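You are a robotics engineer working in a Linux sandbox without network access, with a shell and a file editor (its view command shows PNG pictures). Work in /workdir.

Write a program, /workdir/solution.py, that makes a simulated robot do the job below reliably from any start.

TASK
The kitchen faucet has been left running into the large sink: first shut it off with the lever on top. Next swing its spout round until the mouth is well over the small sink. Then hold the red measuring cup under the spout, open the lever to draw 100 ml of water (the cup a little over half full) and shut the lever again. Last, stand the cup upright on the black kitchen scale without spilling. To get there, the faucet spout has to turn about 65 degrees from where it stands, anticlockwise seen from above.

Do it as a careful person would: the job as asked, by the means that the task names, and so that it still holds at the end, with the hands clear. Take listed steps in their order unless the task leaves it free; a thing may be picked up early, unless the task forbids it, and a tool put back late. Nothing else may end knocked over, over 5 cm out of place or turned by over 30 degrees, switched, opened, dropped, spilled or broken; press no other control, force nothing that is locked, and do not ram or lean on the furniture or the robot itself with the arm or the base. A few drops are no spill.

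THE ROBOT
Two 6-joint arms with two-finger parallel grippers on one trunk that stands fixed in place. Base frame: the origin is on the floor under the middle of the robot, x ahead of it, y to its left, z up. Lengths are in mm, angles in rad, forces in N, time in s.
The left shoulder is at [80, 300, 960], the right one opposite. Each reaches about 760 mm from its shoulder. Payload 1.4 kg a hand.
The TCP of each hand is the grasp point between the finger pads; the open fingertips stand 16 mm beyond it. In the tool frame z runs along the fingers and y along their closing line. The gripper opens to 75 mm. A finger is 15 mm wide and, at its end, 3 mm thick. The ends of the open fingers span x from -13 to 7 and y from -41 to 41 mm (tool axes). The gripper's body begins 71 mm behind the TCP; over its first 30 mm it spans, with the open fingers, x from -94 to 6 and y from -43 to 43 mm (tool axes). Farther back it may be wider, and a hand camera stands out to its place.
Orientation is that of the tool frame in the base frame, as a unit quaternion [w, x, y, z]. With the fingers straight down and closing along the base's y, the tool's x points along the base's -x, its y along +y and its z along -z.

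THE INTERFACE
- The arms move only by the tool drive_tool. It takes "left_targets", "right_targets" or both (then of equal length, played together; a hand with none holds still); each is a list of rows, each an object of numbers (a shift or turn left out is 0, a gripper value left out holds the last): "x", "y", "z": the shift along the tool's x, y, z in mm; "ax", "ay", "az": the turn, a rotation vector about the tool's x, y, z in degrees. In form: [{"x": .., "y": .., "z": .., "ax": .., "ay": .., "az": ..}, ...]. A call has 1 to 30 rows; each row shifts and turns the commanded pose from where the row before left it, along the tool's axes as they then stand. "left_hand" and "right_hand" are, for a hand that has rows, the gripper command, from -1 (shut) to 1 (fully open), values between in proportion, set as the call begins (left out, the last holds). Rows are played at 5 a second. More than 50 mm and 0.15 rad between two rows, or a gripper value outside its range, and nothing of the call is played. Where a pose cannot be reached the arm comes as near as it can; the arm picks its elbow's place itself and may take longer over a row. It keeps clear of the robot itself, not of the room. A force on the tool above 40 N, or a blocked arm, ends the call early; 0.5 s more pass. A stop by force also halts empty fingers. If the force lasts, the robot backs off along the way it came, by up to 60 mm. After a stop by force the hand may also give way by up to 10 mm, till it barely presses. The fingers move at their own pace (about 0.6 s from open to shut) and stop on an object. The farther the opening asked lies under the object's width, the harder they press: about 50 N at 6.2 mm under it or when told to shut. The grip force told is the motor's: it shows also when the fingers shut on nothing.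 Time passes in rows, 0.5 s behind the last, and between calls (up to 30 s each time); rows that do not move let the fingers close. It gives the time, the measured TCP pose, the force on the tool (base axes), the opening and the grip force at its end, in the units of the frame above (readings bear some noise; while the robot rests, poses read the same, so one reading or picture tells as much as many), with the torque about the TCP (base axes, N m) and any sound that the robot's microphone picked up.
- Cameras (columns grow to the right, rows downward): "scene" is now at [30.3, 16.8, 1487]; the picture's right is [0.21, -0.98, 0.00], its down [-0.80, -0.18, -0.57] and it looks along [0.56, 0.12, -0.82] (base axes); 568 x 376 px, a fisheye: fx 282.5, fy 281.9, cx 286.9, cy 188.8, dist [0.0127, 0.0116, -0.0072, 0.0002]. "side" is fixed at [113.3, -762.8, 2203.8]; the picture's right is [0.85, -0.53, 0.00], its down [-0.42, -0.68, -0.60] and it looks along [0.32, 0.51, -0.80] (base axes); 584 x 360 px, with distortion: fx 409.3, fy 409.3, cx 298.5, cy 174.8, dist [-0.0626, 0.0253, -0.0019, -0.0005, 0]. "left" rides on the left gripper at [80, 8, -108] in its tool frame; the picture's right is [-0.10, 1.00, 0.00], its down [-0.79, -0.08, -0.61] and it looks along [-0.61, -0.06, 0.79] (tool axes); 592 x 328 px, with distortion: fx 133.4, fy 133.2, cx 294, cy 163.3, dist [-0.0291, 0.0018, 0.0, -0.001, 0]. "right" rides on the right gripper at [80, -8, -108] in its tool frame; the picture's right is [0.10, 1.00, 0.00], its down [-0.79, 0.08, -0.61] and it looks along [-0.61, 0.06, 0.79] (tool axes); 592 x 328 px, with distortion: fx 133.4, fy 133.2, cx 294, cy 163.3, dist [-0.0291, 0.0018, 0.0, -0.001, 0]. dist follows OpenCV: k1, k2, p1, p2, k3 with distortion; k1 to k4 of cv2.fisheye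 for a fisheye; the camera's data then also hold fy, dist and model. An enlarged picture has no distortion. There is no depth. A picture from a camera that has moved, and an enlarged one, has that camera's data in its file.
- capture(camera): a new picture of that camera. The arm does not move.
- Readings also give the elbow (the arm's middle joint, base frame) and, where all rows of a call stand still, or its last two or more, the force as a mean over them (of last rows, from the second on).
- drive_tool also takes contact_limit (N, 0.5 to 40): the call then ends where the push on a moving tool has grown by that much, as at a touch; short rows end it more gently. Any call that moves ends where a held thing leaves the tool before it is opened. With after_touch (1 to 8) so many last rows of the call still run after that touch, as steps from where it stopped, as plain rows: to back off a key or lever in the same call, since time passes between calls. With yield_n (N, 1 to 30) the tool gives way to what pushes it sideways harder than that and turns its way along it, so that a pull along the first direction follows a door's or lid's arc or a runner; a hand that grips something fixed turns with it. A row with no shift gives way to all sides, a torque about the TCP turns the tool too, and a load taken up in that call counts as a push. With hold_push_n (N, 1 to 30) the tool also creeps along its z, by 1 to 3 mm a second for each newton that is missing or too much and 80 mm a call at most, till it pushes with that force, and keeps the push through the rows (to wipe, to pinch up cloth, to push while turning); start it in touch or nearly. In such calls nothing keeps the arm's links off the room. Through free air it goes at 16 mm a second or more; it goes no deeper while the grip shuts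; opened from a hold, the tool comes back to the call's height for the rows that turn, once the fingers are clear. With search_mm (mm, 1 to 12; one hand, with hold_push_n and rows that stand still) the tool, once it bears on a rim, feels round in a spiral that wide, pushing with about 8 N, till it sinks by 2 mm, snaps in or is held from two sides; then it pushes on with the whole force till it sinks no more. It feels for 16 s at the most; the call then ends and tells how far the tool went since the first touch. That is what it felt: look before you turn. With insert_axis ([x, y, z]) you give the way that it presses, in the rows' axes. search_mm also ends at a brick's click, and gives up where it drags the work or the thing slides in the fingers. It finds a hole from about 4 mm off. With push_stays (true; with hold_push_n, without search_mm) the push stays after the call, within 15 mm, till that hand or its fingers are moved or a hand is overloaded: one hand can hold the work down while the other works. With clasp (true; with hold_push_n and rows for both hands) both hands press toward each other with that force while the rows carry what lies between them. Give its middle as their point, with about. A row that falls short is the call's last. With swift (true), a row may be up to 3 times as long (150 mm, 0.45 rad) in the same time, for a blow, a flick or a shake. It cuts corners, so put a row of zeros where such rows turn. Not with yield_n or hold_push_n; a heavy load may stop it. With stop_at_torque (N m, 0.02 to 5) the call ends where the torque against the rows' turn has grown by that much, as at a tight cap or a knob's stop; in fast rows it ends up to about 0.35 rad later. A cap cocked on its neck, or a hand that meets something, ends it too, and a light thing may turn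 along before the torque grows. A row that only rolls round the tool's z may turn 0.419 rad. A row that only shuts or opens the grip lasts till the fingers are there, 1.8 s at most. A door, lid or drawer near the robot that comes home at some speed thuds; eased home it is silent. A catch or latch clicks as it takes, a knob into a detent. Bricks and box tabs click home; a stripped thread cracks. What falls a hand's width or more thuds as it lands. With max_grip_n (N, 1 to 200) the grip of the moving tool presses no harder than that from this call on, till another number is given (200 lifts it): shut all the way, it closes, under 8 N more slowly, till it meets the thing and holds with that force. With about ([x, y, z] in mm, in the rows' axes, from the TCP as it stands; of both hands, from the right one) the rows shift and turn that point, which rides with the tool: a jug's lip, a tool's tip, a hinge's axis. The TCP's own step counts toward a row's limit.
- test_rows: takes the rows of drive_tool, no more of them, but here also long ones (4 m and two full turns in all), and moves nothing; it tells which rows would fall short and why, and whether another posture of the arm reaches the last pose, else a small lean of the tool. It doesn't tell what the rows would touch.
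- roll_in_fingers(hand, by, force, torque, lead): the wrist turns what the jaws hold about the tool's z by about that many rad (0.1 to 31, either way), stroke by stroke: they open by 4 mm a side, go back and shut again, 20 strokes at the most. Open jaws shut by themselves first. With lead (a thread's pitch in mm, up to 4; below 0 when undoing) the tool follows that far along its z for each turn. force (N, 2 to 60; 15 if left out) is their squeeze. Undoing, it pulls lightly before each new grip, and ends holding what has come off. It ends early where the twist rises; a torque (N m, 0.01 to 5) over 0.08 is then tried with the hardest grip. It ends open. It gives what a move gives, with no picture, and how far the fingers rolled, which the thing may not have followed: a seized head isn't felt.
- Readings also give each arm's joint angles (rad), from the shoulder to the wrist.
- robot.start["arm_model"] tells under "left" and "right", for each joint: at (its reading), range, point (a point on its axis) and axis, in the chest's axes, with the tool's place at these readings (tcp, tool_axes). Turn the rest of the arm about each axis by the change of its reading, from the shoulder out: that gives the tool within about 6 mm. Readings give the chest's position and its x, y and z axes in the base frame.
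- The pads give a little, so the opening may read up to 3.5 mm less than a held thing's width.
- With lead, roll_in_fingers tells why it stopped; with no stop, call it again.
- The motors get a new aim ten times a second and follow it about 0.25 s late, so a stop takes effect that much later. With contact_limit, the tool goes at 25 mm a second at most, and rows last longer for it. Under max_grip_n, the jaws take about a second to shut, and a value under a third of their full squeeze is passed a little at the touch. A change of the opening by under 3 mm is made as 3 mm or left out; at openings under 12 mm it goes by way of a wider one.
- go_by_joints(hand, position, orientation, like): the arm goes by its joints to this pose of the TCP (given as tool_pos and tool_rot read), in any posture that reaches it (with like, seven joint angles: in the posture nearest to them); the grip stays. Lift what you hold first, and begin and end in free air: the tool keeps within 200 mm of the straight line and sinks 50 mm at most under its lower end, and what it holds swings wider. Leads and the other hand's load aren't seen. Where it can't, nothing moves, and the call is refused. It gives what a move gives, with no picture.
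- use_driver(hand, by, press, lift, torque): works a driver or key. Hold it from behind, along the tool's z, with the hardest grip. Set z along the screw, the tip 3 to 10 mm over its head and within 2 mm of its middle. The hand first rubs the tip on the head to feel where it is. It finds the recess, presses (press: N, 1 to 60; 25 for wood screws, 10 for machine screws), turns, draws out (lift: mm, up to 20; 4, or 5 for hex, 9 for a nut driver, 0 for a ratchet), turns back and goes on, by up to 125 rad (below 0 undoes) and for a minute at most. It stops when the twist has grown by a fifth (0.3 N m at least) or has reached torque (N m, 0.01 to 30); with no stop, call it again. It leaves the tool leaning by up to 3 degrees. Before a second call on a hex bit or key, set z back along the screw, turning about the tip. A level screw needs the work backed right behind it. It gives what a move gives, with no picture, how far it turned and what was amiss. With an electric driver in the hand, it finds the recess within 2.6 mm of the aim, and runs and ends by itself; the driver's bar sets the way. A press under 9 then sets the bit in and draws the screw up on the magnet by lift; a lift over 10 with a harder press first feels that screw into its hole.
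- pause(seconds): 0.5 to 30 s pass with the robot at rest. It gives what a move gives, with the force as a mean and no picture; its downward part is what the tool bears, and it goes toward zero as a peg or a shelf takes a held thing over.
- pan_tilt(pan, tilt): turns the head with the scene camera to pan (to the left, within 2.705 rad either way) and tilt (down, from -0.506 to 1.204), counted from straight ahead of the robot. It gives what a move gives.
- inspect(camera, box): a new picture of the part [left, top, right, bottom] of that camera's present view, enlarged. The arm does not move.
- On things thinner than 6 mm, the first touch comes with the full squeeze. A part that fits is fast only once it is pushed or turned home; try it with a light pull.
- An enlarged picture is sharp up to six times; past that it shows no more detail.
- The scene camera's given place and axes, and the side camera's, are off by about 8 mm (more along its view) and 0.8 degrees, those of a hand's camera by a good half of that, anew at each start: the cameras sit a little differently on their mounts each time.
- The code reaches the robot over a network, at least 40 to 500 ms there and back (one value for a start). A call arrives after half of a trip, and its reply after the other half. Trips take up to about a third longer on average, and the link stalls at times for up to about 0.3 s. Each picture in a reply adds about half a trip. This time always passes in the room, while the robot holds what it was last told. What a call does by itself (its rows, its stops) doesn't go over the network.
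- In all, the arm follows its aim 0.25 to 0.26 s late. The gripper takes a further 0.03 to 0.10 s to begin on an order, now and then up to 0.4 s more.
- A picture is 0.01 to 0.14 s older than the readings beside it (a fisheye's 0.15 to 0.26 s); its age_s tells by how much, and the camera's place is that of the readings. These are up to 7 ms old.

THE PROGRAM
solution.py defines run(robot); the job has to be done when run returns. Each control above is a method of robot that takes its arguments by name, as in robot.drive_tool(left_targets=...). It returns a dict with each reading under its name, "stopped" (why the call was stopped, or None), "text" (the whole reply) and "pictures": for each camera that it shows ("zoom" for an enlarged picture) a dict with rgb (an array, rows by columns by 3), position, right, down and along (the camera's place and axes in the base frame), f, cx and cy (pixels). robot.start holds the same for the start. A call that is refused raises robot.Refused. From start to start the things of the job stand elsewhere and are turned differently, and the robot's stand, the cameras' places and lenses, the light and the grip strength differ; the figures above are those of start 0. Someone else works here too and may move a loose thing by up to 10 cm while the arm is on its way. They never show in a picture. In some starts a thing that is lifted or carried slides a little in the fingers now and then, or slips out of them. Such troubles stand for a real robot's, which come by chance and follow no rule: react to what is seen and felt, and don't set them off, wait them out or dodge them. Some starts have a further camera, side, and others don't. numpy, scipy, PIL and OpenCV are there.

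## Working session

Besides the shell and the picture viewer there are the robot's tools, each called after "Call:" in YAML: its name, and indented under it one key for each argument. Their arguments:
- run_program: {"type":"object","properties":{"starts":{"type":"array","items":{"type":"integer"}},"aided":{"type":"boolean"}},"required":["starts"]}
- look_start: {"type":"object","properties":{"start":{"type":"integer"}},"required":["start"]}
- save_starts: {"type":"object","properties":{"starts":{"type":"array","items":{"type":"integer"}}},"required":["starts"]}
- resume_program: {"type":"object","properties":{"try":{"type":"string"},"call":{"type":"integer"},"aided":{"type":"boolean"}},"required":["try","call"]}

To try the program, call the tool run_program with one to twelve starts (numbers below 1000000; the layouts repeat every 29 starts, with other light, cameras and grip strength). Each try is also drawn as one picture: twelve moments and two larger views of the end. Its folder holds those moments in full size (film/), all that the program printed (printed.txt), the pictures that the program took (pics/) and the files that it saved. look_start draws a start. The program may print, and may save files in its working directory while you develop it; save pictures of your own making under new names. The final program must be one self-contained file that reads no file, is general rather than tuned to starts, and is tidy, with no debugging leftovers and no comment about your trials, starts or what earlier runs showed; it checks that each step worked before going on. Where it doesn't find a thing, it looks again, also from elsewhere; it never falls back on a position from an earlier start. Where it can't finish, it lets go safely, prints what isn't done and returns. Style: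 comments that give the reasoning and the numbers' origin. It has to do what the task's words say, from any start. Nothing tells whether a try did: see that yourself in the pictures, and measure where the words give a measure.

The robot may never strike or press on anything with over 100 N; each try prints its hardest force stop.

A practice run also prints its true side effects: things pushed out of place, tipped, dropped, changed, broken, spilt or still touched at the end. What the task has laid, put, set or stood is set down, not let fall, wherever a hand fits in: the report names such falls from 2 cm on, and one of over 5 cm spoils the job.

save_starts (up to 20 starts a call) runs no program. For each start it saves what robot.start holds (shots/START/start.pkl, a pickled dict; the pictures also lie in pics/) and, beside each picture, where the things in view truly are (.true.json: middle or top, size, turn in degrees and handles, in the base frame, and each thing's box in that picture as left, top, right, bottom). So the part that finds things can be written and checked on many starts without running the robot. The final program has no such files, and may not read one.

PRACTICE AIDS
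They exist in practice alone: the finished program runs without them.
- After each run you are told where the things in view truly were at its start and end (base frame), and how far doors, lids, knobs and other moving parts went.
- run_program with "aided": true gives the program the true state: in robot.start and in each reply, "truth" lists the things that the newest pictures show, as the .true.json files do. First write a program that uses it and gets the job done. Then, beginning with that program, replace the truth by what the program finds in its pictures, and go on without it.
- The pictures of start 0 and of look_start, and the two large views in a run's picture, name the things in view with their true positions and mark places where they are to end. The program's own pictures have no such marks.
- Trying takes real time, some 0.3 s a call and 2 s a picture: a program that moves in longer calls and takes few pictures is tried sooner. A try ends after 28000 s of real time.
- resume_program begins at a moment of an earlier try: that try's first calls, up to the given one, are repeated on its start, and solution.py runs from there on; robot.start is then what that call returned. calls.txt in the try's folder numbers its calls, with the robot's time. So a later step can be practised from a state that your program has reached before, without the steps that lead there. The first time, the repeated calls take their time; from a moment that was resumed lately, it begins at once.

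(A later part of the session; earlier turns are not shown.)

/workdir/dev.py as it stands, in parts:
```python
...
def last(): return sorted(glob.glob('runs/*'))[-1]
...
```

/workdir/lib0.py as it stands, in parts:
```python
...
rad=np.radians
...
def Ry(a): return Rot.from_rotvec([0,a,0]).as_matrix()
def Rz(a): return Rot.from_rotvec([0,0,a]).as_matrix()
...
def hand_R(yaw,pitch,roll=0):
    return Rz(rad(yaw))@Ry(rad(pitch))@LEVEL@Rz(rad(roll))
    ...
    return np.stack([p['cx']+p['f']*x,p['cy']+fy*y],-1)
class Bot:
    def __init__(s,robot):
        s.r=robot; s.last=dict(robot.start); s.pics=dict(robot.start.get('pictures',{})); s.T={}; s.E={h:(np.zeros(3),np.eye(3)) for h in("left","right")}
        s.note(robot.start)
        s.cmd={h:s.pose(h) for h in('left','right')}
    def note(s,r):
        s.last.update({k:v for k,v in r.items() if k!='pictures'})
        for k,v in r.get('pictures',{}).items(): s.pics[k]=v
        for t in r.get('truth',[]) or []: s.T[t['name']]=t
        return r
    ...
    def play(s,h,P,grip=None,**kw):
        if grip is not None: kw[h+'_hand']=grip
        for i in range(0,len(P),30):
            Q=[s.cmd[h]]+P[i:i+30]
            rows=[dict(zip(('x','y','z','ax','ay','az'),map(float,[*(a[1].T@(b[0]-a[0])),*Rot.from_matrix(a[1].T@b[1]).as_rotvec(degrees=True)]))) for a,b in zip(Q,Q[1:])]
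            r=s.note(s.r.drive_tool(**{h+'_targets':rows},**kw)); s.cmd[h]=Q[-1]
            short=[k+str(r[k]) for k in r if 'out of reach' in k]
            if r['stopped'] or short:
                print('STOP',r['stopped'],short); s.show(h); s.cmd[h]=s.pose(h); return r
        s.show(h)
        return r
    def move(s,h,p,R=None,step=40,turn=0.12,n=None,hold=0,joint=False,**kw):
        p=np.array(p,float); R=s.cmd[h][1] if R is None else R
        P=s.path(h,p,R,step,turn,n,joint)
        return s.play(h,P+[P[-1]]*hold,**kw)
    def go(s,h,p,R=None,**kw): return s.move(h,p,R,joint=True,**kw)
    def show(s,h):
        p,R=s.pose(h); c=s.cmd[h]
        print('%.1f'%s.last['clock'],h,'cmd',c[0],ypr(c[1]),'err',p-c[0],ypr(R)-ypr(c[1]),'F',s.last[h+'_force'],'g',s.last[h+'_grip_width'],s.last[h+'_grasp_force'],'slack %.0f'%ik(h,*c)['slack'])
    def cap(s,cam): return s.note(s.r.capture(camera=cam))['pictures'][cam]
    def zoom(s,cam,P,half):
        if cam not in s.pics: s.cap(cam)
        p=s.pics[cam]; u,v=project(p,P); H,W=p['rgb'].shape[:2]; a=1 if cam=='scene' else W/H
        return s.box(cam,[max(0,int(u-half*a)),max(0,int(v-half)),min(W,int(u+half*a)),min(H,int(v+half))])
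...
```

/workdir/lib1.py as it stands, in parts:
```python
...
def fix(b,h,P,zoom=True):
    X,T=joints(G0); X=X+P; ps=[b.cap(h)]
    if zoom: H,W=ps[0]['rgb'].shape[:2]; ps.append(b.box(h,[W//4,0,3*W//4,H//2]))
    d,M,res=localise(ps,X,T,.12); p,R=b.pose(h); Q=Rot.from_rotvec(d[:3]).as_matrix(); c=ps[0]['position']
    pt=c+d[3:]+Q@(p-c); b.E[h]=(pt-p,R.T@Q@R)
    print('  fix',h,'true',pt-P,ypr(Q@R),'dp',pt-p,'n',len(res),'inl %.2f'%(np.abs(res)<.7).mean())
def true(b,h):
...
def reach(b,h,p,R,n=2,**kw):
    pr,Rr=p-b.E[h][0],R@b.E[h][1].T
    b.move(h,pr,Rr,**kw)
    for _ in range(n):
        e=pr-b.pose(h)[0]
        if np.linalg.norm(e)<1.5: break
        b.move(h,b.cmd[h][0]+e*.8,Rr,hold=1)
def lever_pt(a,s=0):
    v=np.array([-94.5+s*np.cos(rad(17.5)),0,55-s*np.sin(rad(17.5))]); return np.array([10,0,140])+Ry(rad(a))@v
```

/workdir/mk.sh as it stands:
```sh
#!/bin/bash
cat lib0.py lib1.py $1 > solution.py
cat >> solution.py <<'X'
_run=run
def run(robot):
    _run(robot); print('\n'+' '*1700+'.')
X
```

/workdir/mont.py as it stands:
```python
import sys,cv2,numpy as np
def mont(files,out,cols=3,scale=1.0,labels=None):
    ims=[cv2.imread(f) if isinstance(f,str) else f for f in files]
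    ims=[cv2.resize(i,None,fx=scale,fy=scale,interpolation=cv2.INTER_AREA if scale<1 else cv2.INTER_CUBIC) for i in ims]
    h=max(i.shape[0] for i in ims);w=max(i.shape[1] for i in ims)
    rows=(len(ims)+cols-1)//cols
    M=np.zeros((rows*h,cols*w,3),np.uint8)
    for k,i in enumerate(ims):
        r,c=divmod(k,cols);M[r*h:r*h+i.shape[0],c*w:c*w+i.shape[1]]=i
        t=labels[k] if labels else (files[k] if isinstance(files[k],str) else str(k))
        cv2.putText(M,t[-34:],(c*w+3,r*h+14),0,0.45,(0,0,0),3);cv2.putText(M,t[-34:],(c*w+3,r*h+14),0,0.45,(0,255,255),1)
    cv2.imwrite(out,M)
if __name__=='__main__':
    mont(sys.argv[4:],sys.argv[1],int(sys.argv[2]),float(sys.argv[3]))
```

Call:
run_program:
  starts: [0]
  aided: true

```text
start 0: the program ran to its end; ended at 47 s after 60 calls; force stops 1, the hardest at 48 N; side effects: tap lever is still touched; picture: runs/007_start0/film.png
truly, at the start (base frame, mm): faucet lever middle [839.0, 250.0, 1071.0], turned to 20.0 degrees (shut 0.0, open 32.0); faucet spout middle [743.0, 291.0, 1029.0], turned to -22.0 degrees (shut -22.0, open 62.0); measuring cup middle [582.0, -193.0, 949.0], turned -49.0 degrees; kitchen scale pan top [618.0, -456.0, 928.0], turned -90.0 degrees; kitchen scale tare button middle [514.0, -511.0, 929.0], slid to -0.0 (shut 0.0, open 2.0); kitchen scale middle [600.0, -456.0, 919.0], turned -90.0 degrees; sponge drawer middle [592.0, -415.0, 675.0], slid to 0.0 (shut 0.0, open 390.0)
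truly, at the end (base frame, mm): faucet lever middle [832.0, 250.0, 1064.0], turned to -0.0 degrees (shut 0.0, open 32.0); faucet spout middle [743.0, 291.0, 1029.0], turned to -22.0 degrees (shut -22.0, open 62.0); measuring cup middle [582.0, -193.0, 949.0], turned -49.0 degrees; kitchen scale pan top [618.0, -456.0, 928.0], turned -90.0 degrees; kitchen scale tare button middle [514.0, -511.0, 929.0], slid to -0.0 (shut 0.0, open 2.0); sink stopper middle [855.0, -50.0, 924.0], turned 0.0 degrees; kitchen scale middle [600.0, -456.0, 919.0], turned -90.0 degrees; sponge middle [835.0, 610.0, 925.0]
truly, parts that move: faucet lever turns from 0 (shut) to 32 (open) degrees: 20 at the start, -0 to 20 on the way, -0 at the end; faucet spout turns from -22 (shut) to 62 (open) degrees: -22 at the start, -22 to -22 on the way, -22 at the end; kitchen scale tare button slides from 0 (shut) to 2 (open) mm: -0 at the start, -0 to -0 on the way, -0 at the end; sponge drawer slides from 0 (shut) to 390 (open) mm: 0 at the start, 0 to 0 on the way, 0 at the end; blind vane seventeen turns from 0 (shut) to 70 (open) degrees: 0 at the start, 0 to 0 on the way, 0 at the end; blind vane eighteen turns from 0 (shut) to 70 (open) degrees: 0 at the start, 0 to 0 on the way, 0 at the end; blind vane sixteen turns from 0 (shut) to 70 (open) degrees: 0 at the start, 0 to 0 on the way, 0 at the end
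[-73.1   0.2 200.7] [ -0.1 -15.7  -0.5] dp [ -0.7  -3.8 -14.4] n 87 inl 0.97
0 lever 4.8 [-70.3   0.  198.9]
45.0 left cmd [ 763.2  256.  1112.7] [ -1.9 -16.7  -0.7] err [ 3.8 -1.8  6. ] [-0.3 -1.7  0.1] F [27.1, -1.7, 5.3] g 15.2 50.7 slack 57
  fix left true [-78.1   0.6 193.7] [ -0.1 -16.6  -0.5] dp [ -0.1  -3.6 -15. ] n 96 inl 0.97
-8 lever -0.0 [-75.   0. 192.]
STOP stopped in row 2 (left hand): the force on the tool passed its limit at 48 N (the readings are from after the stop); the commanded pose is now the measured one []
46.5 left cmd [ 760.7  256.  1106.2] [ -1.9 -16.7  -0.7] err [ 6.4 -3.4 12. ] [-0.9 -2.4  0.1] F [1.5, 0.2, -0.5] g 15.2 49.6 slack 61
  fix left true [-77.9  -0.1 193.7] [ -0.6 -17.3  -0.6] dp [ -0.   -2.7 -14.5] n 93 inl 0.99
-12 lever -0.0 [-75.   0. 192.]

                                                                                                                                                                                                                                                                                                                                                                                                                                                                                                                                                                                                                                                                                                                                                                                                                                                                                                                                                                                                                                                                                                                                                                                                                                                                                                                                                                                                                                                                                                                                                                                                                                                                  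                                                                                                  .
```

```bash
cd /workdir; R=$(ls -d runs/* | tail -1); tail -n +5 $R/printed.txt | sed 's/  */ /g; s/ left cmd//; s/fix left//' | cut -c1-170; ls $R/pics/*zoom.png | xargs -n1 basename | tr '\n' ' '
```

```text
12.1 [ 625. 250. 1150.] [ 0. -5. 0.] err [-0.9 -0.5 6. ] [-0.1 -0.3 -0.3] F [-4.2, 0.8, 1.9] g 49.0 0.1 slack 145
  true [-226.2 -1.6 234.8] [ 1.9 -3.8 0.6] dp [ -5.3 -1.1 -11.2] n 231 inl 0.94
14.1 [ 751.7 251.1 1140.3] [-2. -6.5 -0.9] err [-1.5 -0.1 5.4] [ 0.2 -0.8 0.1] F [-3.1, 0.6, -0.9] g 49.0 0.1 slack 44
15.2 [ 752.9 251.3 1136. ] [-2. -6.5 -0.9] err [-1.4 -0.5 4.4] [ 0.2 -0.3 0.1] F [-6.2, 0.3, -1.1] g 49.0 0.0 slack 44
  true [-97.5 -3.6 218.2] [ 0.2 -5.1 -0.1] dp [ -4. -4.4 -12.2] n 160 inl 0.99
16.8 [ 797. 254.4 1140.1] [-2. -6.7 -0.7] err [-0.9 -1.5 14.4] [ 0.2 -1.8 -0.1] F [-9.3, 0.7, -1.4] g 49.0 0.1 slack 3
17.9 [ 797.7 255.6 1128.6] [-2. -6.7 -0.7] err [ 5.7 -1.7 -16.4] [0.1 1.6 0.1] F [12.1, -0.9, 1.8] g 49.0 0.1 slack 7
18.9 [ 792.5 256. 1150.9] [-2. -6.7 -0.7] err [ 2.7 -0.3 -6.9] [0.2 0.4 0.1] F [-3.6, 0.1, -1.9] g 49.0 0.0 slack 3
  true [-54.8 0.9 219.7] [ 0.3 -4.5 0.1] dp [ -5. -4.8 -14.3] n 117 inl 0.98
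[-52.1 0. 217.9]
21.6 [ 792.5 256. 1150.9] [-2. -6.7 -0.7] err [ 2.8 -0.6 -7.1] [-0.1 0.5 0.2] F [5.0, -1.8, 1.3] g 15.2 49.7 slack 3
  true [-54.5 0.8 219.7] [-0.1 -4.4 0.1] dp [ -4.8 -4.6 -14.1] n 119 inl 0.97
19.7
23.1 [ 787.2 256. 1146.4] [-2. -8.7 -0.7] err [ 3.9 -0.6 -4.1] [-0.1 0.1 0.2] F [15.8, -0.8, 3.9] g 15.2 49.7 slack 13
  true [-56.9 0.8 218.5] [-0.1 -6.8 0.1] dp [ -3. -4.6 -13.8] n 75 inl 1.00
16 lever 18.0 [-54.7 0. 215.7]
24.5 [ 782.3 256. 1141.5] [ -2. -10.7 -0.7] err [ 3.6 -0.1 -2.9] [-0.2 -0.8 0.2] F [16.1, -1.1, 2.2] g 15.2 50.0 slack 23
  true [-61.6 1.3 214.5] [-0.2 -9.7 -0. ] dp [ -2.5 -4.6 -14.1] n 83 inl 0.98
12 lever 14.8 [-58.9 0. 212. ]
25.8 [ 777.7 256. 1136.3] [ -1.9 -12.7 -0.7] err [ 3.8 -0.9 -1.7] [-0.2 -0.7 0.2] F [13.6, -1.2, 1.8] g 15.2 49.8 slack 32
  true [-65.4 0.6 210.2] [ -0.1 -11.6 -0.2] dp [ -1.9 -4.5 -14.4] n 86 inl 1.00
8 lever 11.6 [-62.8 0. 208. ]
27.4 [ 773.5 256. 1130.8] [ -1.9 -14.7 -0.7] err [ 3.4 -1.9 -0.9] [-0.3 -0.7 0.2] F [11.2, -0.9, 0.9] g 15.2 49.8 slack 40
  true [-69.4 0.3 205.7] [ -0.2 -13.6 -0.2] dp [ -1.3 -3.8 -14.2] n 90 inl 0.99
4 lever 8.1 [-66.8 0. 203.4]
29.0 [ 769.6 256. 1125. ] [ -1.9 -16.7 -0.7] err [ 3. -2. -0.] [-0.3 -0.9 0.3] F [11.9, -1.1, 0.4] g 15.2 50.1 slack 47
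  true [-73.2 0.2 200.7] [ -0.2 -15.8 -0.3] dp [ -0.8 -3.8 -14.3] n 86 inl 0.98
0 lever 4.7 [-70.4 0. 198.8]
30.6 [ 766.2 256. 1119. ] [ -1.9 -16.7 -0.7] err [ 3. -1.7 0.8] [-0.3 -1.2 0.3] F [11.1, -1.2, 0.8] g 15.2 50.2 slack 52
  true [-76.7 0.8 195.2] [ -0.2 -16. -0.3] dp [ -0.9 -3.5 -14.6] n 97 inl 0.97
-4 lever 1.1 [-73.9 0. 193.6]
32.3 [ 763.2 256. 1112.7] [ -1.9 -16.7 -0.7] err [ 3.8 -1.6 6.5] [-0.4 -1.8 0.2] F [31.1, -1.6, 3.3] g 15.2 50.4 slack 57
  true [-77.7 1. 194.1] [ -0.2 -16.7 -0.4] dp [ 0.3 -3.4 -15.1] n 96 inl 0.97
-8 lever -0.0 [-75. 0. 192.]
33.8 [ 769.6 256. 1125. ] [ -1.9 -16.7 -0.7] err [-0.2 -1.4 -6.1] [-0.5 0.2 0.3] F [-7.7, 0.5, 0.1] g 15.2 49.7 slack 47
  true [-77. 1. 195.] [ -0.4 -14.7 -0.3] dp [ -1.4 -3.6 -13.9] n 103 inl 0.98
0 lever 0.8 [-74.2 0. 193.2]
35.1 [ 773.5 256. 1130.8] [ -1.9 -14.7 -0.7] err [-0.8 -1.6 -7.6] [-0.2 1.2 0.1] F [-7.8, 0.7, 0.1] g 15.2 49.7 slack 40
  true [-74.3 0.9 199.5] [ -0.1 -11.7 -0.3] dp [ -2. -3.5 -13.7] n 114 inl 0.98
4 lever 3.5 [-71.6 0. 197.1]
36.5 [ 777.7 256. 1136.3] [ -1.9 -12.7 -0.7] err [ -1.7 -0.8 -10.4] [-0.3 1.9 0.1] F [-16.6, 1.6, 0.2] g 15.2 50.4 slack 32
  true [-71.7 1.5 202.2] [-0.2 -9. -0.2] dp [ -2.7 -3.7 -13.7] n 120 inl 0.99
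8 lever 5.9 [-69.2 0. 200.5]
37.8 [ 782.3 256. 1141.5] [ -2. -10.7 -0.7] err [ -1.5 -1.1 -10.5] [-0.2 2.4 -0. ] F [-13.2, 0.8, 0.1] g 15.2 49.5 slack 23
  true [-67.7 0.7 207.9] [-0.2 -6.5 -0.1] dp [ -3.5 -4.2 -13.1] n 117 inl 0.99
12 lever 9.6 [-65.1 0. 205.4]
39.4 [ 787.2 256. 1146.4] [-2. -8.7 -0.7] err [ -2.4 -0.3 -11.7] [-0. 2.5 -0.1] F [-18.4, 0.8, -0.5] g 15.2 49.5 slack 13
  true [-64.1 1.2 212. ] [-0. -4.3 -0.1] dp [ -3.9 -4.5 -12.7] n 108 inl 0.98
16 lever 12.5 [-61.7 0. 209.1]
40.9 [ 792.5 256. 1150.9] [-2. -6.7 -0.7] err [ -1.6 -1.5 -11.5] [ 0.1 2.5 -0. ] F [-15.6, 1.8, 0.0] g 15.2 50.1 slack 3
  true [-59.1 0. 216.8] [ 0. -2.3 0.1] dp [ -5. -4.5 -12.6] n 93 inl 1.00
20 lever 16.5 [-56.7 0. 214. ]
42.2 [ 779.9 256. 1139. ] [ -1.9 -11.7 -0.7] err [ 4. -1.4 -2.1] [-0.1 -0.4 0.1] F [19.1, -1.6, 2.8] g 15.2 49.8 slack 27
  true [-63.3 0.3 212.2] [ -0. -10.2 -0.3] dp [ -2.2 -4.3 -14.7] n 85 inl 0.99
10 lever 13.4 [-60.6 0. 210.3]
43.7 [ 769.6 256. 1125. ] [ -1.9 -16.7 -0.7] err [ 3. -2. 0.1] [-0.3 -0.8 0.1] F [5.2, -1.2, 0.9] g 15.2 49.7 slack 47
  true [-73.1 0.2 200.7] [ -0.1 -15.7 -0.5] dp [ -0.7 -3.8 -14.4] n 87 inl 0.97
0 lever 4.8 [-70.3 0. 198.9]
45.0 [ 763.2 256. 1112.7] [ -1.9 -16.7 -0.7] err [ 3.8 -1.8 6. ] [-0.3 -1.7 0.1] F [27.1, -1.7, 5.3] g 15.2 50.7 slack 57
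  true [-78.1 0.6 193.7] [ -0.1 -16.6 -0.5] dp [ -0.1 -3.6 -15. ] n 96 inl 0.97
-8 lever -0.0 [-75. 0. 192.]
STOP stopped in row 2 (left hand): the force on the tool passed its limit at 48 N (the readings are from after the stop); the commanded pose is now the measured one []
46.5 [ 760.7 256. 1106.2] [ -1.9 -16.7 -0.7] err [ 6.4 -3.4 12. ] [-0.9 -2.4 0.1] F [1.5, 0.2, -0.5] g 15.2 49.6 slack 61
  true [-77.9 -0.1 193.7] [ -0.6 -17.3 -0.6] dp [ -0. -2.7 -14.5] n 93 inl 0.99
-12 lever -0.0 [-75. 0. 192.]

 .
010_zoom.png 014_zoom.png 020_zoom.png 021_zoom.png 024_zoom.png 032_zoom.png 035_zoom.png 039_zoom.png 042_zoom.png 045_zoom.png 
```

```bash
cd /workdir
sed -i "s/print('\\\\n'+' '\*1700+'.')/pass/" mk.sh; R=runs/007_start0/pics; python3 mont.py v/a.png 3 0.9 $R/{021,032,035,039,042,045}_zoom.png
```

```text
(no output)
```

View /workdir/v/a.png

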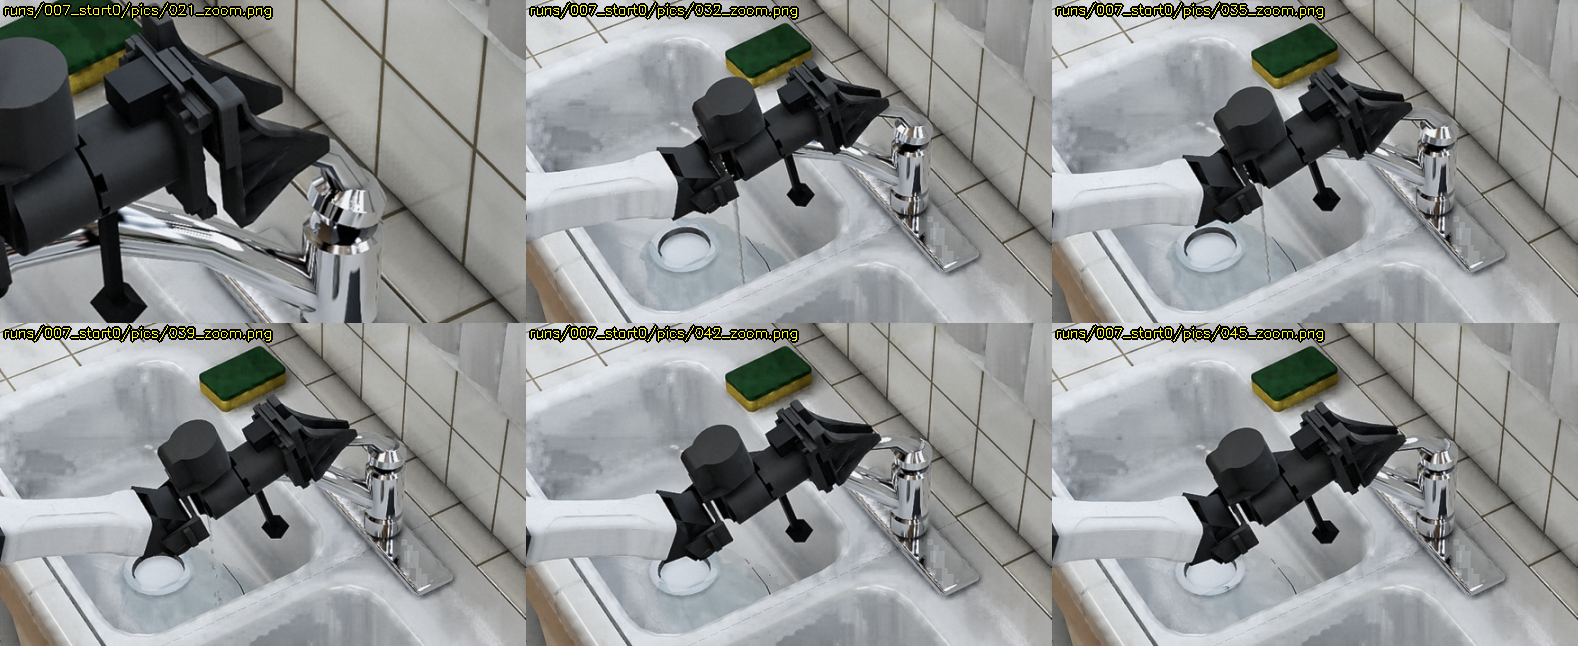

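```bash
cd /workdir
sed -i "s/^        s.show(h)$/        s.V and s.show(h)/; s/^class Bot:/class Bot:\n    V=False/" lib0.py
sed -i "s/^    print('  fix'/    b.V and print('  fix'/" lib1.py
cat > e4.py <<'E'
def sp(a,r,z): return np.array([-r*np.cos(rad(a)),-r*np.sin(rad(a)),z])
def run(robot):
    b=Bot(robot); P=np.array([845,250,910.]); C=np.array([582,-193,910.])
    b.move('left',b.cmd['left'][0],hold=3,grip=0.3)
    b.move('left',b.cmd['left'][0]+[-60,0,10]); fix(b,'left',P); print('lever',b.T['faucet lever']['now'])
    b.move('left',P+[-200,40,250],hand_R(0,10))
    b.move('left',P+sp(-36,200,210),hand_R(5,25),grip=-1); fix(b,'left',P)
    reach(b,'left',P+sp(-36,195,150),hand_R(5,25)); b.V=True; fix(b,'left',P)
    b.zoom('side',P+[-170,50,130],40)
    off=b.cmd['left'][0]-(P+sp(-36,195,150)); R0=b.cmd['left'][1]
    for a0,a1 in((-36,-20),(-20,0),(0,20),(20,34)):
        b.play('left',[(P+sp(a,195,150)+off,Rz(rad(-(a+36)*.25))@R0) for a in np.linspace(a0,a1,6)[1:]])
        fix(b,'left',P,False); print(a1,'spout',b.T['faucet spout']['now'])
    b.zoom('side',P+[-170,-100,130],40); b.V=False
    b.move('left',b.cmd['left'][0]+[-25,35,10]); b.move('left',P+[-250,0,250],hand_R(0,0),grip=.3)
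    fix(b,'left',P); print('spout',b.T['faucet spout']['now'])
    b.cap('scene'); b.zoom('scene',P+[-100,-80,100],60)
    yaw=np.degrees(np.arctan2(C[1]+300,C[0]-60)); R=hand_R(yaw,28); f=np.array([np.cos(rad(yaw)),np.sin(rad(yaw)),0])
    b.go('right',C-f*110+[0,0,130],R); fix(b,'right',P)
    reach(b,'right',C-f*70+[0,0,70],R); b.V=True; fix(b,'right',P); b.V=False
    reach(b,'right',C-f*35+[0,0,58],R); b.V=True; fix(b,'right',P); b.V=False
    reach(b,'right',C+f*0+[0,0,55],R); b.V=True; fix(b,'right',P); print(C-P)
    b.zoom('side',C+[-40,0,50],35)
    b.move('right',b.cmd['right'][0],hold=6,grip=-1,max_grip_n=20); fix(b,'right',P)
    b.zoom('side',C+[-40,0,50],35); print(b.T['measuring cup'])
    b.move('right',b.cmd['right'][0]+[0,0,50]); r=b.note(robot.capture(camera='scene')); print([t for t in r['truth'] if 'cup' in t['name']])
E
./mk.sh e4.py
```

```text
(no output)
```

Call:
resume_program:
  try: "007_start0"
  call: 60
  aided: true

```text
start 0: the program ran to its end; ended at 87 s after 53 calls; force stops 1, the hardest at 48 N; side effects: measure is still touched; picture: runs/008_start0/film.png
truly, at the start (base frame, mm): faucet lever middle [839.0, 250.0, 1071.0], turned to 20.0 degrees (shut 0.0, open 32.0); faucet spout middle [743.0, 291.0, 1029.0], turned to -22.0 degrees (shut -22.0, open 62.0); measuring cup middle [582.0, -193.0, 949.0], turned -49.0 degrees; kitchen scale pan top [618.0, -456.0, 928.0], turned -90.0 degrees; kitchen scale tare button middle [514.0, -511.0, 929.0], slid to -0.0 (shut 0.0, open 2.0); kitchen scale middle [600.0, -456.0, 919.0], turned -90.0 degrees; sponge drawer middle [592.0, -415.0, 675.0], slid to 0.0 (shut 0.0, open 390.0)
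truly, at the end (base frame, mm): faucet lever middle [832.0, 250.0, 1064.0], turned to 0.0 degrees (shut 0.0, open 32.0); faucet spout middle [766.0, 174.0, 1029.0], turned to 43.6 degrees (shut -22.0, open 62.0); measuring cup middle [582.0, -199.0, 984.0], turned -53.0 degrees; kitchen scale pan top [618.0, -456.0, 928.0], turned -90.0 degrees; measuring cup middle [800.0, -326.0, 949.0], turned 0.0 degrees; kitchen scale middle [600.0, -456.0, 919.0], turned -90.0 degrees; sink stopper middle [855.0, -50.0, 924.0], turned 0.0 degrees; kitchen scale tare button middle [514.0, -511.0, 929.0], slid to -0.0 (shut 0.0, open 2.0); sponge drawer middle [592.0, -415.0, 675.0], slid to 0.0 (shut 0.0, open 390.0); disposal switch middle [948.0, -430.0, 1026.0], turned to -0.0 degrees (shut 0.0, open 36.0)
truly, parts that move: faucet lever turns from 0 (shut) to 32 (open) degrees: 20 at the start, -0 to 20 on the way, 0 at the end; faucet spout turns from -22 (shut) to 62 (open) degrees: -22 at the start, -22 to 43.6 on the way, 43.6 at the end; kitchen scale tare button slides from 0 (shut) to 2 (open) mm: -0 at the start, -0 to -0 on the way, -0 at the end; sponge drawer slides from 0 (shut) to 390 (open) mm: 0 at the start, 0 to 0 on the way, 0 at the end; blind vane seventeen turns from 0 (shut) to 70 (open) degrees: 0 at the start, 0 to 0 on the way, 0 at the end; blind vane eighteen turns from 0 (shut) to 70 (open) degrees: 0 at the start, 0 to 0 on the way, 0 at the end; blind vane sixteen turns from 0 (shut) to 70 (open) degrees: 0 at the start, 0 to 0 on the way, 0 at the end; disposal switch turns from 0 (shut) to 36 (open) degrees: -0 at the start, -0 to -0 on the way, -0 at the end
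lever 0.0
  fix left true [-155.6  117.5  153.1] [ 5.8 23.9  0.3] dp [-7.6 -1.9 -6.8] n 328 inl 0.95
59.9 left cmd [ 668.1  318.3 1060.8] [-1.1 23.4 -1.9] err [3.9 5.5 9.2] [ 1.1 -1.5  0.4] F [7.3, 2.0, 3.0] g 0.0 38.9 slack 64
  fix left true [-180.7   73.8  154. ] [ 2.4 23.6  0.4] dp [-7.7 -0.  -6. ] n 260 inl 0.94
-20 spout -9.9
61.9 left cmd [ 656.3  251.6 1060.8] [-6.1 23.4 -1.9] err [2.7 6.3 6.7] [ 1.  -1.2  0.4] F [5.1, 0.3, 0.5] g 0.0 38.7 slack 73
  fix left true [-193.1    9.7  152. ] [-2.6 23.8  0.6] dp [-7.1  1.8 -5.5] n 269 inl 0.95
0 spout 6.7
63.9 left cmd [ 668.1  184.9 1060.8] [-11.1  23.4  -1.9] err [-2.2  8.1  4.9] [ 1.4 -0.2  0.5] F [-11.4, 3.1, -3.8] g 0.0 38.6 slack 56
  fix left true [-186.1  -53.9  150.8] [-7.1 24.6  1. ] dp [-7.   3.1 -4.9] n 289 inl 0.93
20 spout 27.6
65.9 left cmd [ 689.7  142.6 1060.8] [-14.6  23.4  -1.9] err [-1.4  9.1  5.3] [ 1.8 -0.2  0.5] F [-10.0, 3.3, -3.8] g 0.0 38.5 slack 29
  fix left true [-163.2  -94.6  150.9] [-10.2  24.8   1. ] dp [-6.5  3.7 -5.2] n 278 inl 0.91
34 spout 43.4
spout 43.6
  fix right true [-331.3 -456.4   70.3] [11.6 27.8  0.3] dp [-5.5  4.8 -1.8] n 484 inl 0.86
  fix right true [-298.  -450.2   58. ] [11.6 28.5  0.4] dp [-5.8  4.5 -1.9] n 439 inl 0.83
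  fix right true [-262.  -443.7   54.6] [11.6 28.   0.3] dp [-5.2  4.2 -1.9] n 399 inl 0.83
[-263. -443.    0.]
85.2 right cmd [ 588.6 -197.6  964.4] [11.7 27.7 -1.1] err [-0.1  0.1  2.5] [ 0.  -0.2  0.1] F [-1.0, 0.4, 0.0] g 62.1 19.0 slack 155
  fix right true [-261.5 -443.4   54.8] [11.6 27.9  0.1] dp [-5.   4.1 -2.1] n 413 inl 0.85
{'name': 'measuring cup', 'centre': [800.0, -326.0, 949.0], 'size': [66.0, 63.0, 78.0], 'yaw': 0.0, 'tilt': 0, 'foot_top_z': [910.0, 988.0]}
87.1 right cmd [ 588.6 -197.6 1014.4] [11.7 27.7 -1.1] err [ -2.    0.6 -11.6] [0.2 1.3 0.1] F [-0.1, -0.4, -5.0] g 62.1 19.0 slack 131
[{'name': 'measuring cup', 'centre': [582.0, -199.0, 984.0], 'size': [66.0, 63.0, 78.0], 'yaw': -53.0, 'tilt': 2, 'foot_top_z': [944.0, 1025.0]}, {'name': 'measuring cup', 'centre': [800.0, -326.0, 949.0], 'size': [66.0, 63.0, 78.0], 'yaw': 0.0, 'tilt': 0, 'foot_top_z': [910.0, 988.0]}]
```

```bash
cd /workdir; cat > pr.sh <<'E'
R=${1:-$(ls -d runs/* | tail -1)}; cat $R/printed.txt | sed 's/  */ /g' | cut -c1-220; ls $R/pics/*.png | xargs -n1 basename | sed 's/.png//' | tr '\n' ' '; tail -1 $R/calls.txt
E
bash pr.sh
```

```text
lever 0.0
 fix left true [-155.6 117.5 153.1] [ 5.8 23.9 0.3] dp [-7.6 -1.9 -6.8] n 328 inl 0.95
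59.9 left cmd [ 668.1 318.3 1060.8] [-1.1 23.4 -1.9] err [3.9 5.5 9.2] [ 1.1 -1.5 0.4] F [7.3, 2.0, 3.0] g 0.0 38.9 slack 64
 fix left true [-180.7 73.8 154. ] [ 2.4 23.6 0.4] dp [-7.7 -0. -6. ] n 260 inl 0.94
-20 spout -9.9
61.9 left cmd [ 656.3 251.6 1060.8] [-6.1 23.4 -1.9] err [2.7 6.3 6.7] [ 1. -1.2 0.4] F [5.1, 0.3, 0.5] g 0.0 38.7 slack 73
 fix left true [-193.1 9.7 152. ] [-2.6 23.8 0.6] dp [-7.1 1.8 -5.5] n 269 inl 0.95
0 spout 6.7
63.9 left cmd [ 668.1 184.9 1060.8] [-11.1 23.4 -1.9] err [-2.2 8.1 4.9] [ 1.4 -0.2 0.5] F [-11.4, 3.1, -3.8] g 0.0 38.6 slack 56
 fix left true [-186.1 -53.9 150.8] [-7.1 24.6 1. ] dp [-7. 3.1 -4.9] n 289 inl 0.93
20 spout 27.6
65.9 left cmd [ 689.7 142.6 1060.8] [-14.6 23.4 -1.9] err [-1.4 9.1 5.3] [ 1.8 -0.2 0.5] F [-10.0, 3.3, -3.8] g 0.0 38.5 slack 29
 fix left true [-163.2 -94.6 150.9] [-10.2 24.8 1. ] dp [-6.5 3.7 -5.2] n 278 inl 0.91
34 spout 43.4
spout 43.6
 fix right true [-331.3 -456.4 70.3] [11.6 27.8 0.3] dp [-5.5 4.8 -1.8] n 484 inl 0.86
 fix right true [-298. -450.2 58. ] [11.6 28.5 0.4] dp [-5.8 4.5 -1.9] n 439 inl 0.83
 fix right true [-262. -443.7 54.6] [11.6 28. 0.3] dp [-5.2 4.2 -1.9] n 399 inl 0.83
[-263. -443. 0.]
85.2 right cmd [ 588.6 -197.6 964.4] [11.7 27.7 -1.1] err [-0.1 0.1 2.5] [ 0. -0.2 0.1] F [-1.0, 0.4, 0.0] g 62.1 19.0 slack 155
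 fix right true [-261.5 -443.4 54.8] [11.6 27.9 0.1] dp [-5. 4.1 -2.1] n 413 inl 0.85
{'name': 'measuring cup', 'centre': [800.0, -326.0, 949.0], 'size': [66.0, 63.0, 78.0], 'yaw': 0.0, 'tilt': 0, 'foot_top_z': [910.0, 988.0]}
87.1 right cmd [ 588.6 -197.6 1014.4] [11.7 27.7 -1.1] err [ -2. 0.6 -11.6] [0.2 1.3 0.1] F [-0.1, -0.4, -5.0] g 62.1 19.0 slack 131
[{'name': 'measuring cup', 'centre': [582.0, -199.0, 984.0], 'size': [66.0, 63.0, 78.0], 'yaw': -53.0, 'tilt': 2, 'foot_top_z': [944.0, 1025.0]}, {'name': 'measuring cup', 'centre': [800.0, -326.0, 949.0], 'size': [66.0,
069_left 072_left 073_zoom 077_left 078_zoom 083_left 084_zoom 085_side 086_zoom 088_left 090_left 093_left 095_left 096_zoom 100_left 101_zoom 102_scene 103_zoom 105_right 106_zoom 111_right 112_zoom 115_right 116_zoom 120_right 121_zoom 122_zoom 124_right 125_zoom 127_zoom 129_scene 113 87.3 s capture
```

```bash
cd /workdir
R=runs/008_start0/pics; python3 - <<'E'
from dev import *
R='runs/008_start0/pics/'
ims=[cv2.imread(R+n+'.png') for n in('103_zoom','086_zoom','127_zoom','105_right','115_right','124_right')]
ims[0]=ims[0][100:460]
mont(ims,'v/a.png',3,0.95)
E
```

```text
(no output)
```

View /workdir/v/a.png

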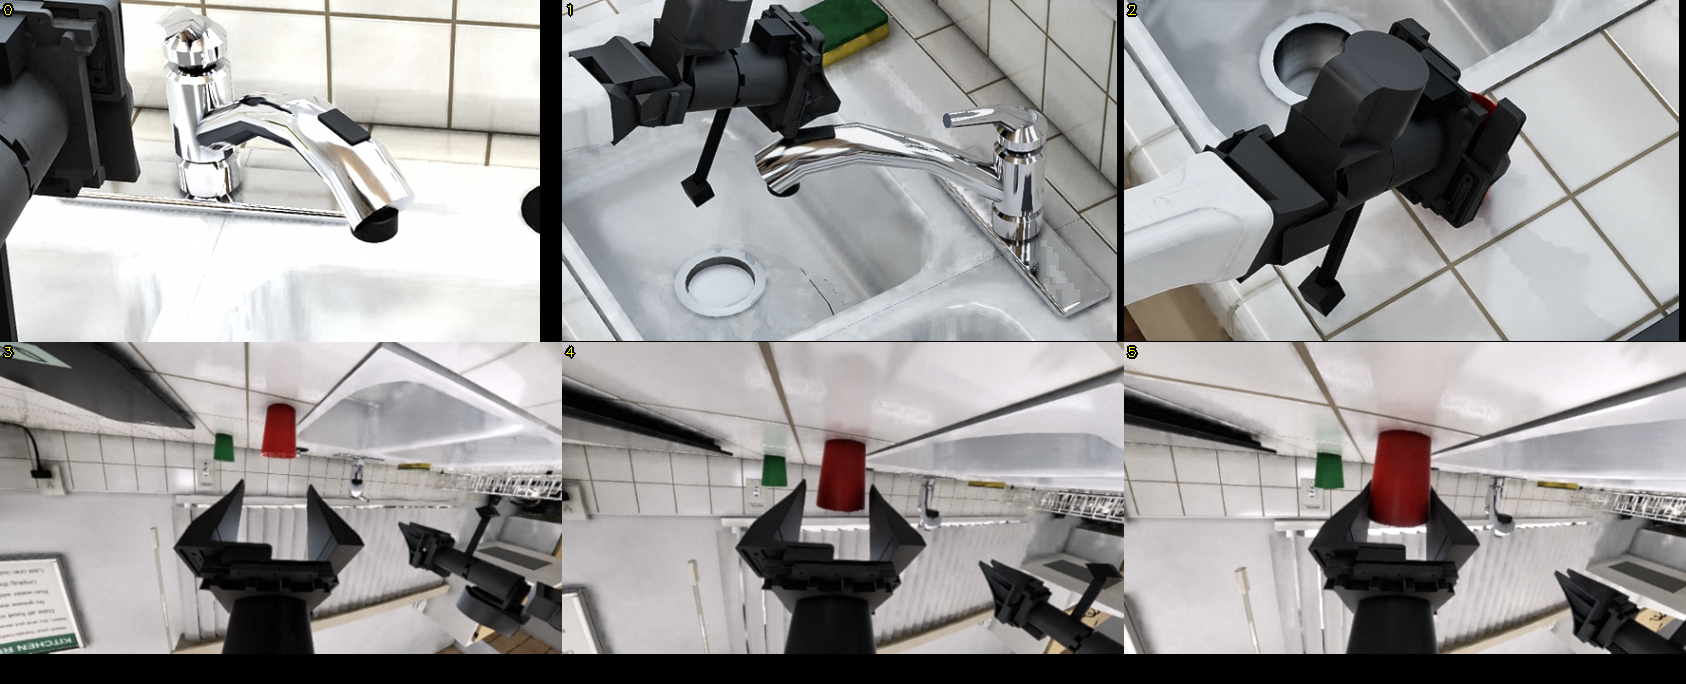

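```bash
cd /workdir; cat > e5.py <<'E'
def sp(a,r,z): return np.array([-r*np.cos(rad(a)),-r*np.sin(rad(a)),z])
def run(robot):
    b=Bot(robot) if 'left_tool_pos' in robot.start else None
    if b is None:
        robot.start.update(robot.pause(seconds=0.5)); b=Bot(robot)
    P=np.array([845,250,910.]); N=P+sp(43.6,230,108)
    yaw=np.degrees(np.arctan2(N[1]+300,N[0]-60)); R=hand_R(yaw,18); f=np.array([np.cos(rad(yaw)),np.sin(rad(yaw)),0])
    b.go('right',N-f*130+[0,0,0],hand_R(yaw,24)); fix(b,'right',P)
    b.move('right',N-f*90+[0,0,-60],R); fix(b,'right',P)
    reach(b,'right',N+[0,0,-62],R); b.V=True; fix(b,'right',P); b.show('right'); b.V=False
    b.cap('scene'); b.zoom('scene',N+[0,0,-40],22)
    reach(b,'left',P+lever_pt(0,10)+[-45,0,0],hand_R(0,-10)); fix(b,'left',P)
    reach(b,'left',P+lever_pt(0,10),hand_R(0,-10)); b.V=True; fix(b,'left',P); print(lever_pt(0,10))
    b.move('left',b.cmd['left'][0],hold=3,grip=-1); fix(b,'left',P); print(b.T['faucet lever']['now'])
    b.cap('scene')
    p0,R0=b.cmd['left']
    for a in (6,9,11,13):
        b.move('left',p0+lever_pt(a,10)-lever_pt(0,10),R0@Ry(rad(a)*.5),n=2); b.cap('left'); print('lever',b.T['faucet lever']['now'])
        if b.T['faucet lever']['now']>7: break
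    for i in range(11):
        b.zoom('scene',N+[0,0,-45],18); b.note(robot.pause(seconds=1.5)); print(b.last['clock'],end=' ')
    b.move('left',p0+lever_pt(-5,10)-lever_pt(0,10),R0,n=2); b.cap('left'); print('lever',b.T['faucet lever']['now'])
    r=robot.pause(seconds=1); print([k for k in r])
    b.zoom('scene',N+[0,0,-45],18); b.zoom('side',N+[0,0,-45],18); b.cap('right')
E
./mk.sh e5.py
```

```text
(no output)
```

Call:
resume_program:
  try: "008_start0"
  call: 113
  aided: true

```text
start 0: the program ran to its end; ended at 141 s after 62 calls; force stops 0; side effects: measure is still touched; tap spout is still touched; tap lever is still touched; picture: runs/009_start0/film.png
truly, at the start (base frame, mm): faucet lever middle [839.0, 250.0, 1071.0], turned to 20.0 degrees (shut 0.0, open 32.0); faucet spout middle [743.0, 291.0, 1029.0], turned to -22.0 degrees (shut -22.0, open 62.0); measuring cup middle [582.0, -193.0, 949.0], turned -49.0 degrees; kitchen scale pan top [618.0, -456.0, 928.0], turned -90.0 degrees; kitchen scale tare button middle [514.0, -511.0, 929.0], slid to -0.0 (shut 0.0, open 2.0); kitchen scale middle [600.0, -456.0, 919.0], turned -90.0 degrees; sponge drawer middle [592.0, -415.0, 675.0], slid to 0.0 (shut 0.0, open 390.0)
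truly, at the end (base frame, mm): faucet lever middle [832.0, 250.0, 1064.0], turned to -0.0 degrees (shut 0.0, open 32.0); faucet spout middle [768.0, 172.0, 1029.0], turned to 45.1 degrees (shut -22.0, open 62.0); measuring cup middle [689.0, 85.0, 938.0], turned -33.0 degrees; kitchen scale pan top [618.0, -456.0, 928.0], turned -90.0 degrees; sink stopper middle [855.0, -50.0, 924.0], turned 0.0 degrees; sponge middle [835.0, 610.0, 925.0]; measuring cup middle [800.0, -326.0, 949.0], turned 0.0 degrees
truly, parts that move: faucet lever turns from 0 (shut) to 32 (open) degrees: 20 at the start, -0 to 20 on the way, -0 at the end; faucet spout turns from -22 (shut) to 62 (open) degrees: -22 at the start, -22 to 45.1 on the way, 45.1 at the end; kitchen scale tare button slides from 0 (shut) to 2 (open) mm: -0 at the start, -0 to -0 on the way, -0 at the end; sponge drawer slides from 0 (shut) to 390 (open) mm: 0 at the start, 0 to 0 on the way, 0 at the end; disposal switch turns from 0 (shut) to 36 (open) degrees: -0 at the start, -0 to -0 on the way, -0 at the end
  fix right true [-162.3 -158.    48.5] [31.9 15.3 -0.5] dp [-5.   2.3 -5.8] n 245 inl 1.00
95.0 right cmd [681.9  89.  940.6] [32.4 17.4 -0.8] err [ 5.8  0.7 23.7] [-0.4 -2.8 -0.5] F [7.5, 4.5, 2.4] g 62.1 19.2 slack 10
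  fix left true [-73.5   0.7 191.3] [  0.7 -10.9   0.3] dp [ -2.4  -4.1 -13.4] n 168 inl 0.92
[-75.   0. 192.]
105.9 left cmd [ 777.1  251.8 1105.5] [ -2.1 -11.6  -0.5] err [-3.   2.8  9.5] [ 0.5 -0.7  0.5] F [-5.4, 0.0, -0.1] g 15.9 49.9 slack 41
  fix left true [-73.2   0.6 191.5] [  0.6 -10.7   0.3] dp [ -2.3  -4.  -13.5] n 167 inl 0.94
0.1
107.8 left cmd [ 783.   251.8 1114.1] [-2.1 -8.6 -0.5] err [-4.   3.3  5.8] [0.7 0.2 0.2] F [-17.6, 1.1, -3.5] g 15.9 50.0 slack 28
lever 4.0
109.1 left cmd [ 786.3  251.8 1118.2] [-2.1 -7.1 -0.5] err [-4.6  3.1  4.5] [0.6 0.8 0.2] F [-17.0, 1.0, -3.4] g 15.9 50.2 slack 21
lever 6.2
110.4 left cmd [ 788.6  251.8 1120.8] [-2.1 -6.1 -0.5] err [-5.1  3.2  3.9] [0.6 1.2 0.2] F [-20.0, 1.4, -4.1] g 15.9 50.1 slack 17
lever 7.8
113.0 115.4 118.0 120.4 122.8 125.2 127.6 129.9 132.3 134.8 137.2 138.2 left cmd [ 772.9  251.8 1097.9] [ -2.1 -11.6  -0.5] err [ 0.2  3.6 18.2] [ 0.4 -3.1  0.2] F [24.2, -1.6, 2.3] g 15.9 49.8 slack 47
lever -0.0
['stopped', 'text', 'clock', 'left_tool_pos', 'left_tool_rot', 'left_force', 'left_mean force', 'left_torque', 'left_grip_width', 'left_grasp_force', 'left_joint angles', 'left_elbow', 'right_tool_pos', 'right_tool_rot', 'right_force', 'right_mean force', 'right_torque', 'right_grip_width', 'right_grasp_force', 'right_joint angles', 'right_elbow', 'chest position', 'chest axes', 'head pan, tilt', 'stops so far', 'truth', 'pictures']
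```

```bash
cd /workdir; bash pr.sh | tail -2
```

```text
['stopped', 'text', 'clock', 'left_tool_pos', 'left_tool_rot', 'left_force', 'left_mean force', 'left_torque', 'left_grip_width', 'left_grasp_force', 'left_joint angles', 'left_elbow', 'right_tool_pos', 'right_tool_rot',
131_scene 133_right 134_zoom 136_right 137_zoom 142_right 143_zoom 144_scene 145_zoom 149_left 150_zoom 155_left 156_zoom 158_left 159_zoom 160_scene 162_left 164_left 166_left 167_zoom 170_zoom 172_zoom 174_zoom 177_zoom 179_zoom 181_zoom 184_zoom 186_zoom 188_zoom 191_zoom 194_left 196_zoom 197_side 198_zoom 199_right 175 141.0 s capture
```

```bash
cd /workdir; python3 - <<'E'
from dev import *
R='runs/009_start0/pics/'
ims=[cv2.resize(cv2.imread(R+n+'_zoom.png'),(330,330),interpolation=cv2.INTER_AREA) for n in('145','167','170','174','179','184','188','191','196')]
ims.append(cv2.imread(R+'160_scene.png')[:330,100:430])
mont(ims,'v/a.png',5,1); A=cv2.imread('v/a.png')
B=np.hstack([cv2.imread(R+'198_zoom.png')[:328],cv2.imread(R+'199_right.png')]); 
M=np.zeros((328,1650,3),np.uint8); M[:,:B.shape[1]]=B; cv2.imwrite('v/a.png',np.vstack([A,M]))
E
```

```text
(no output)
```

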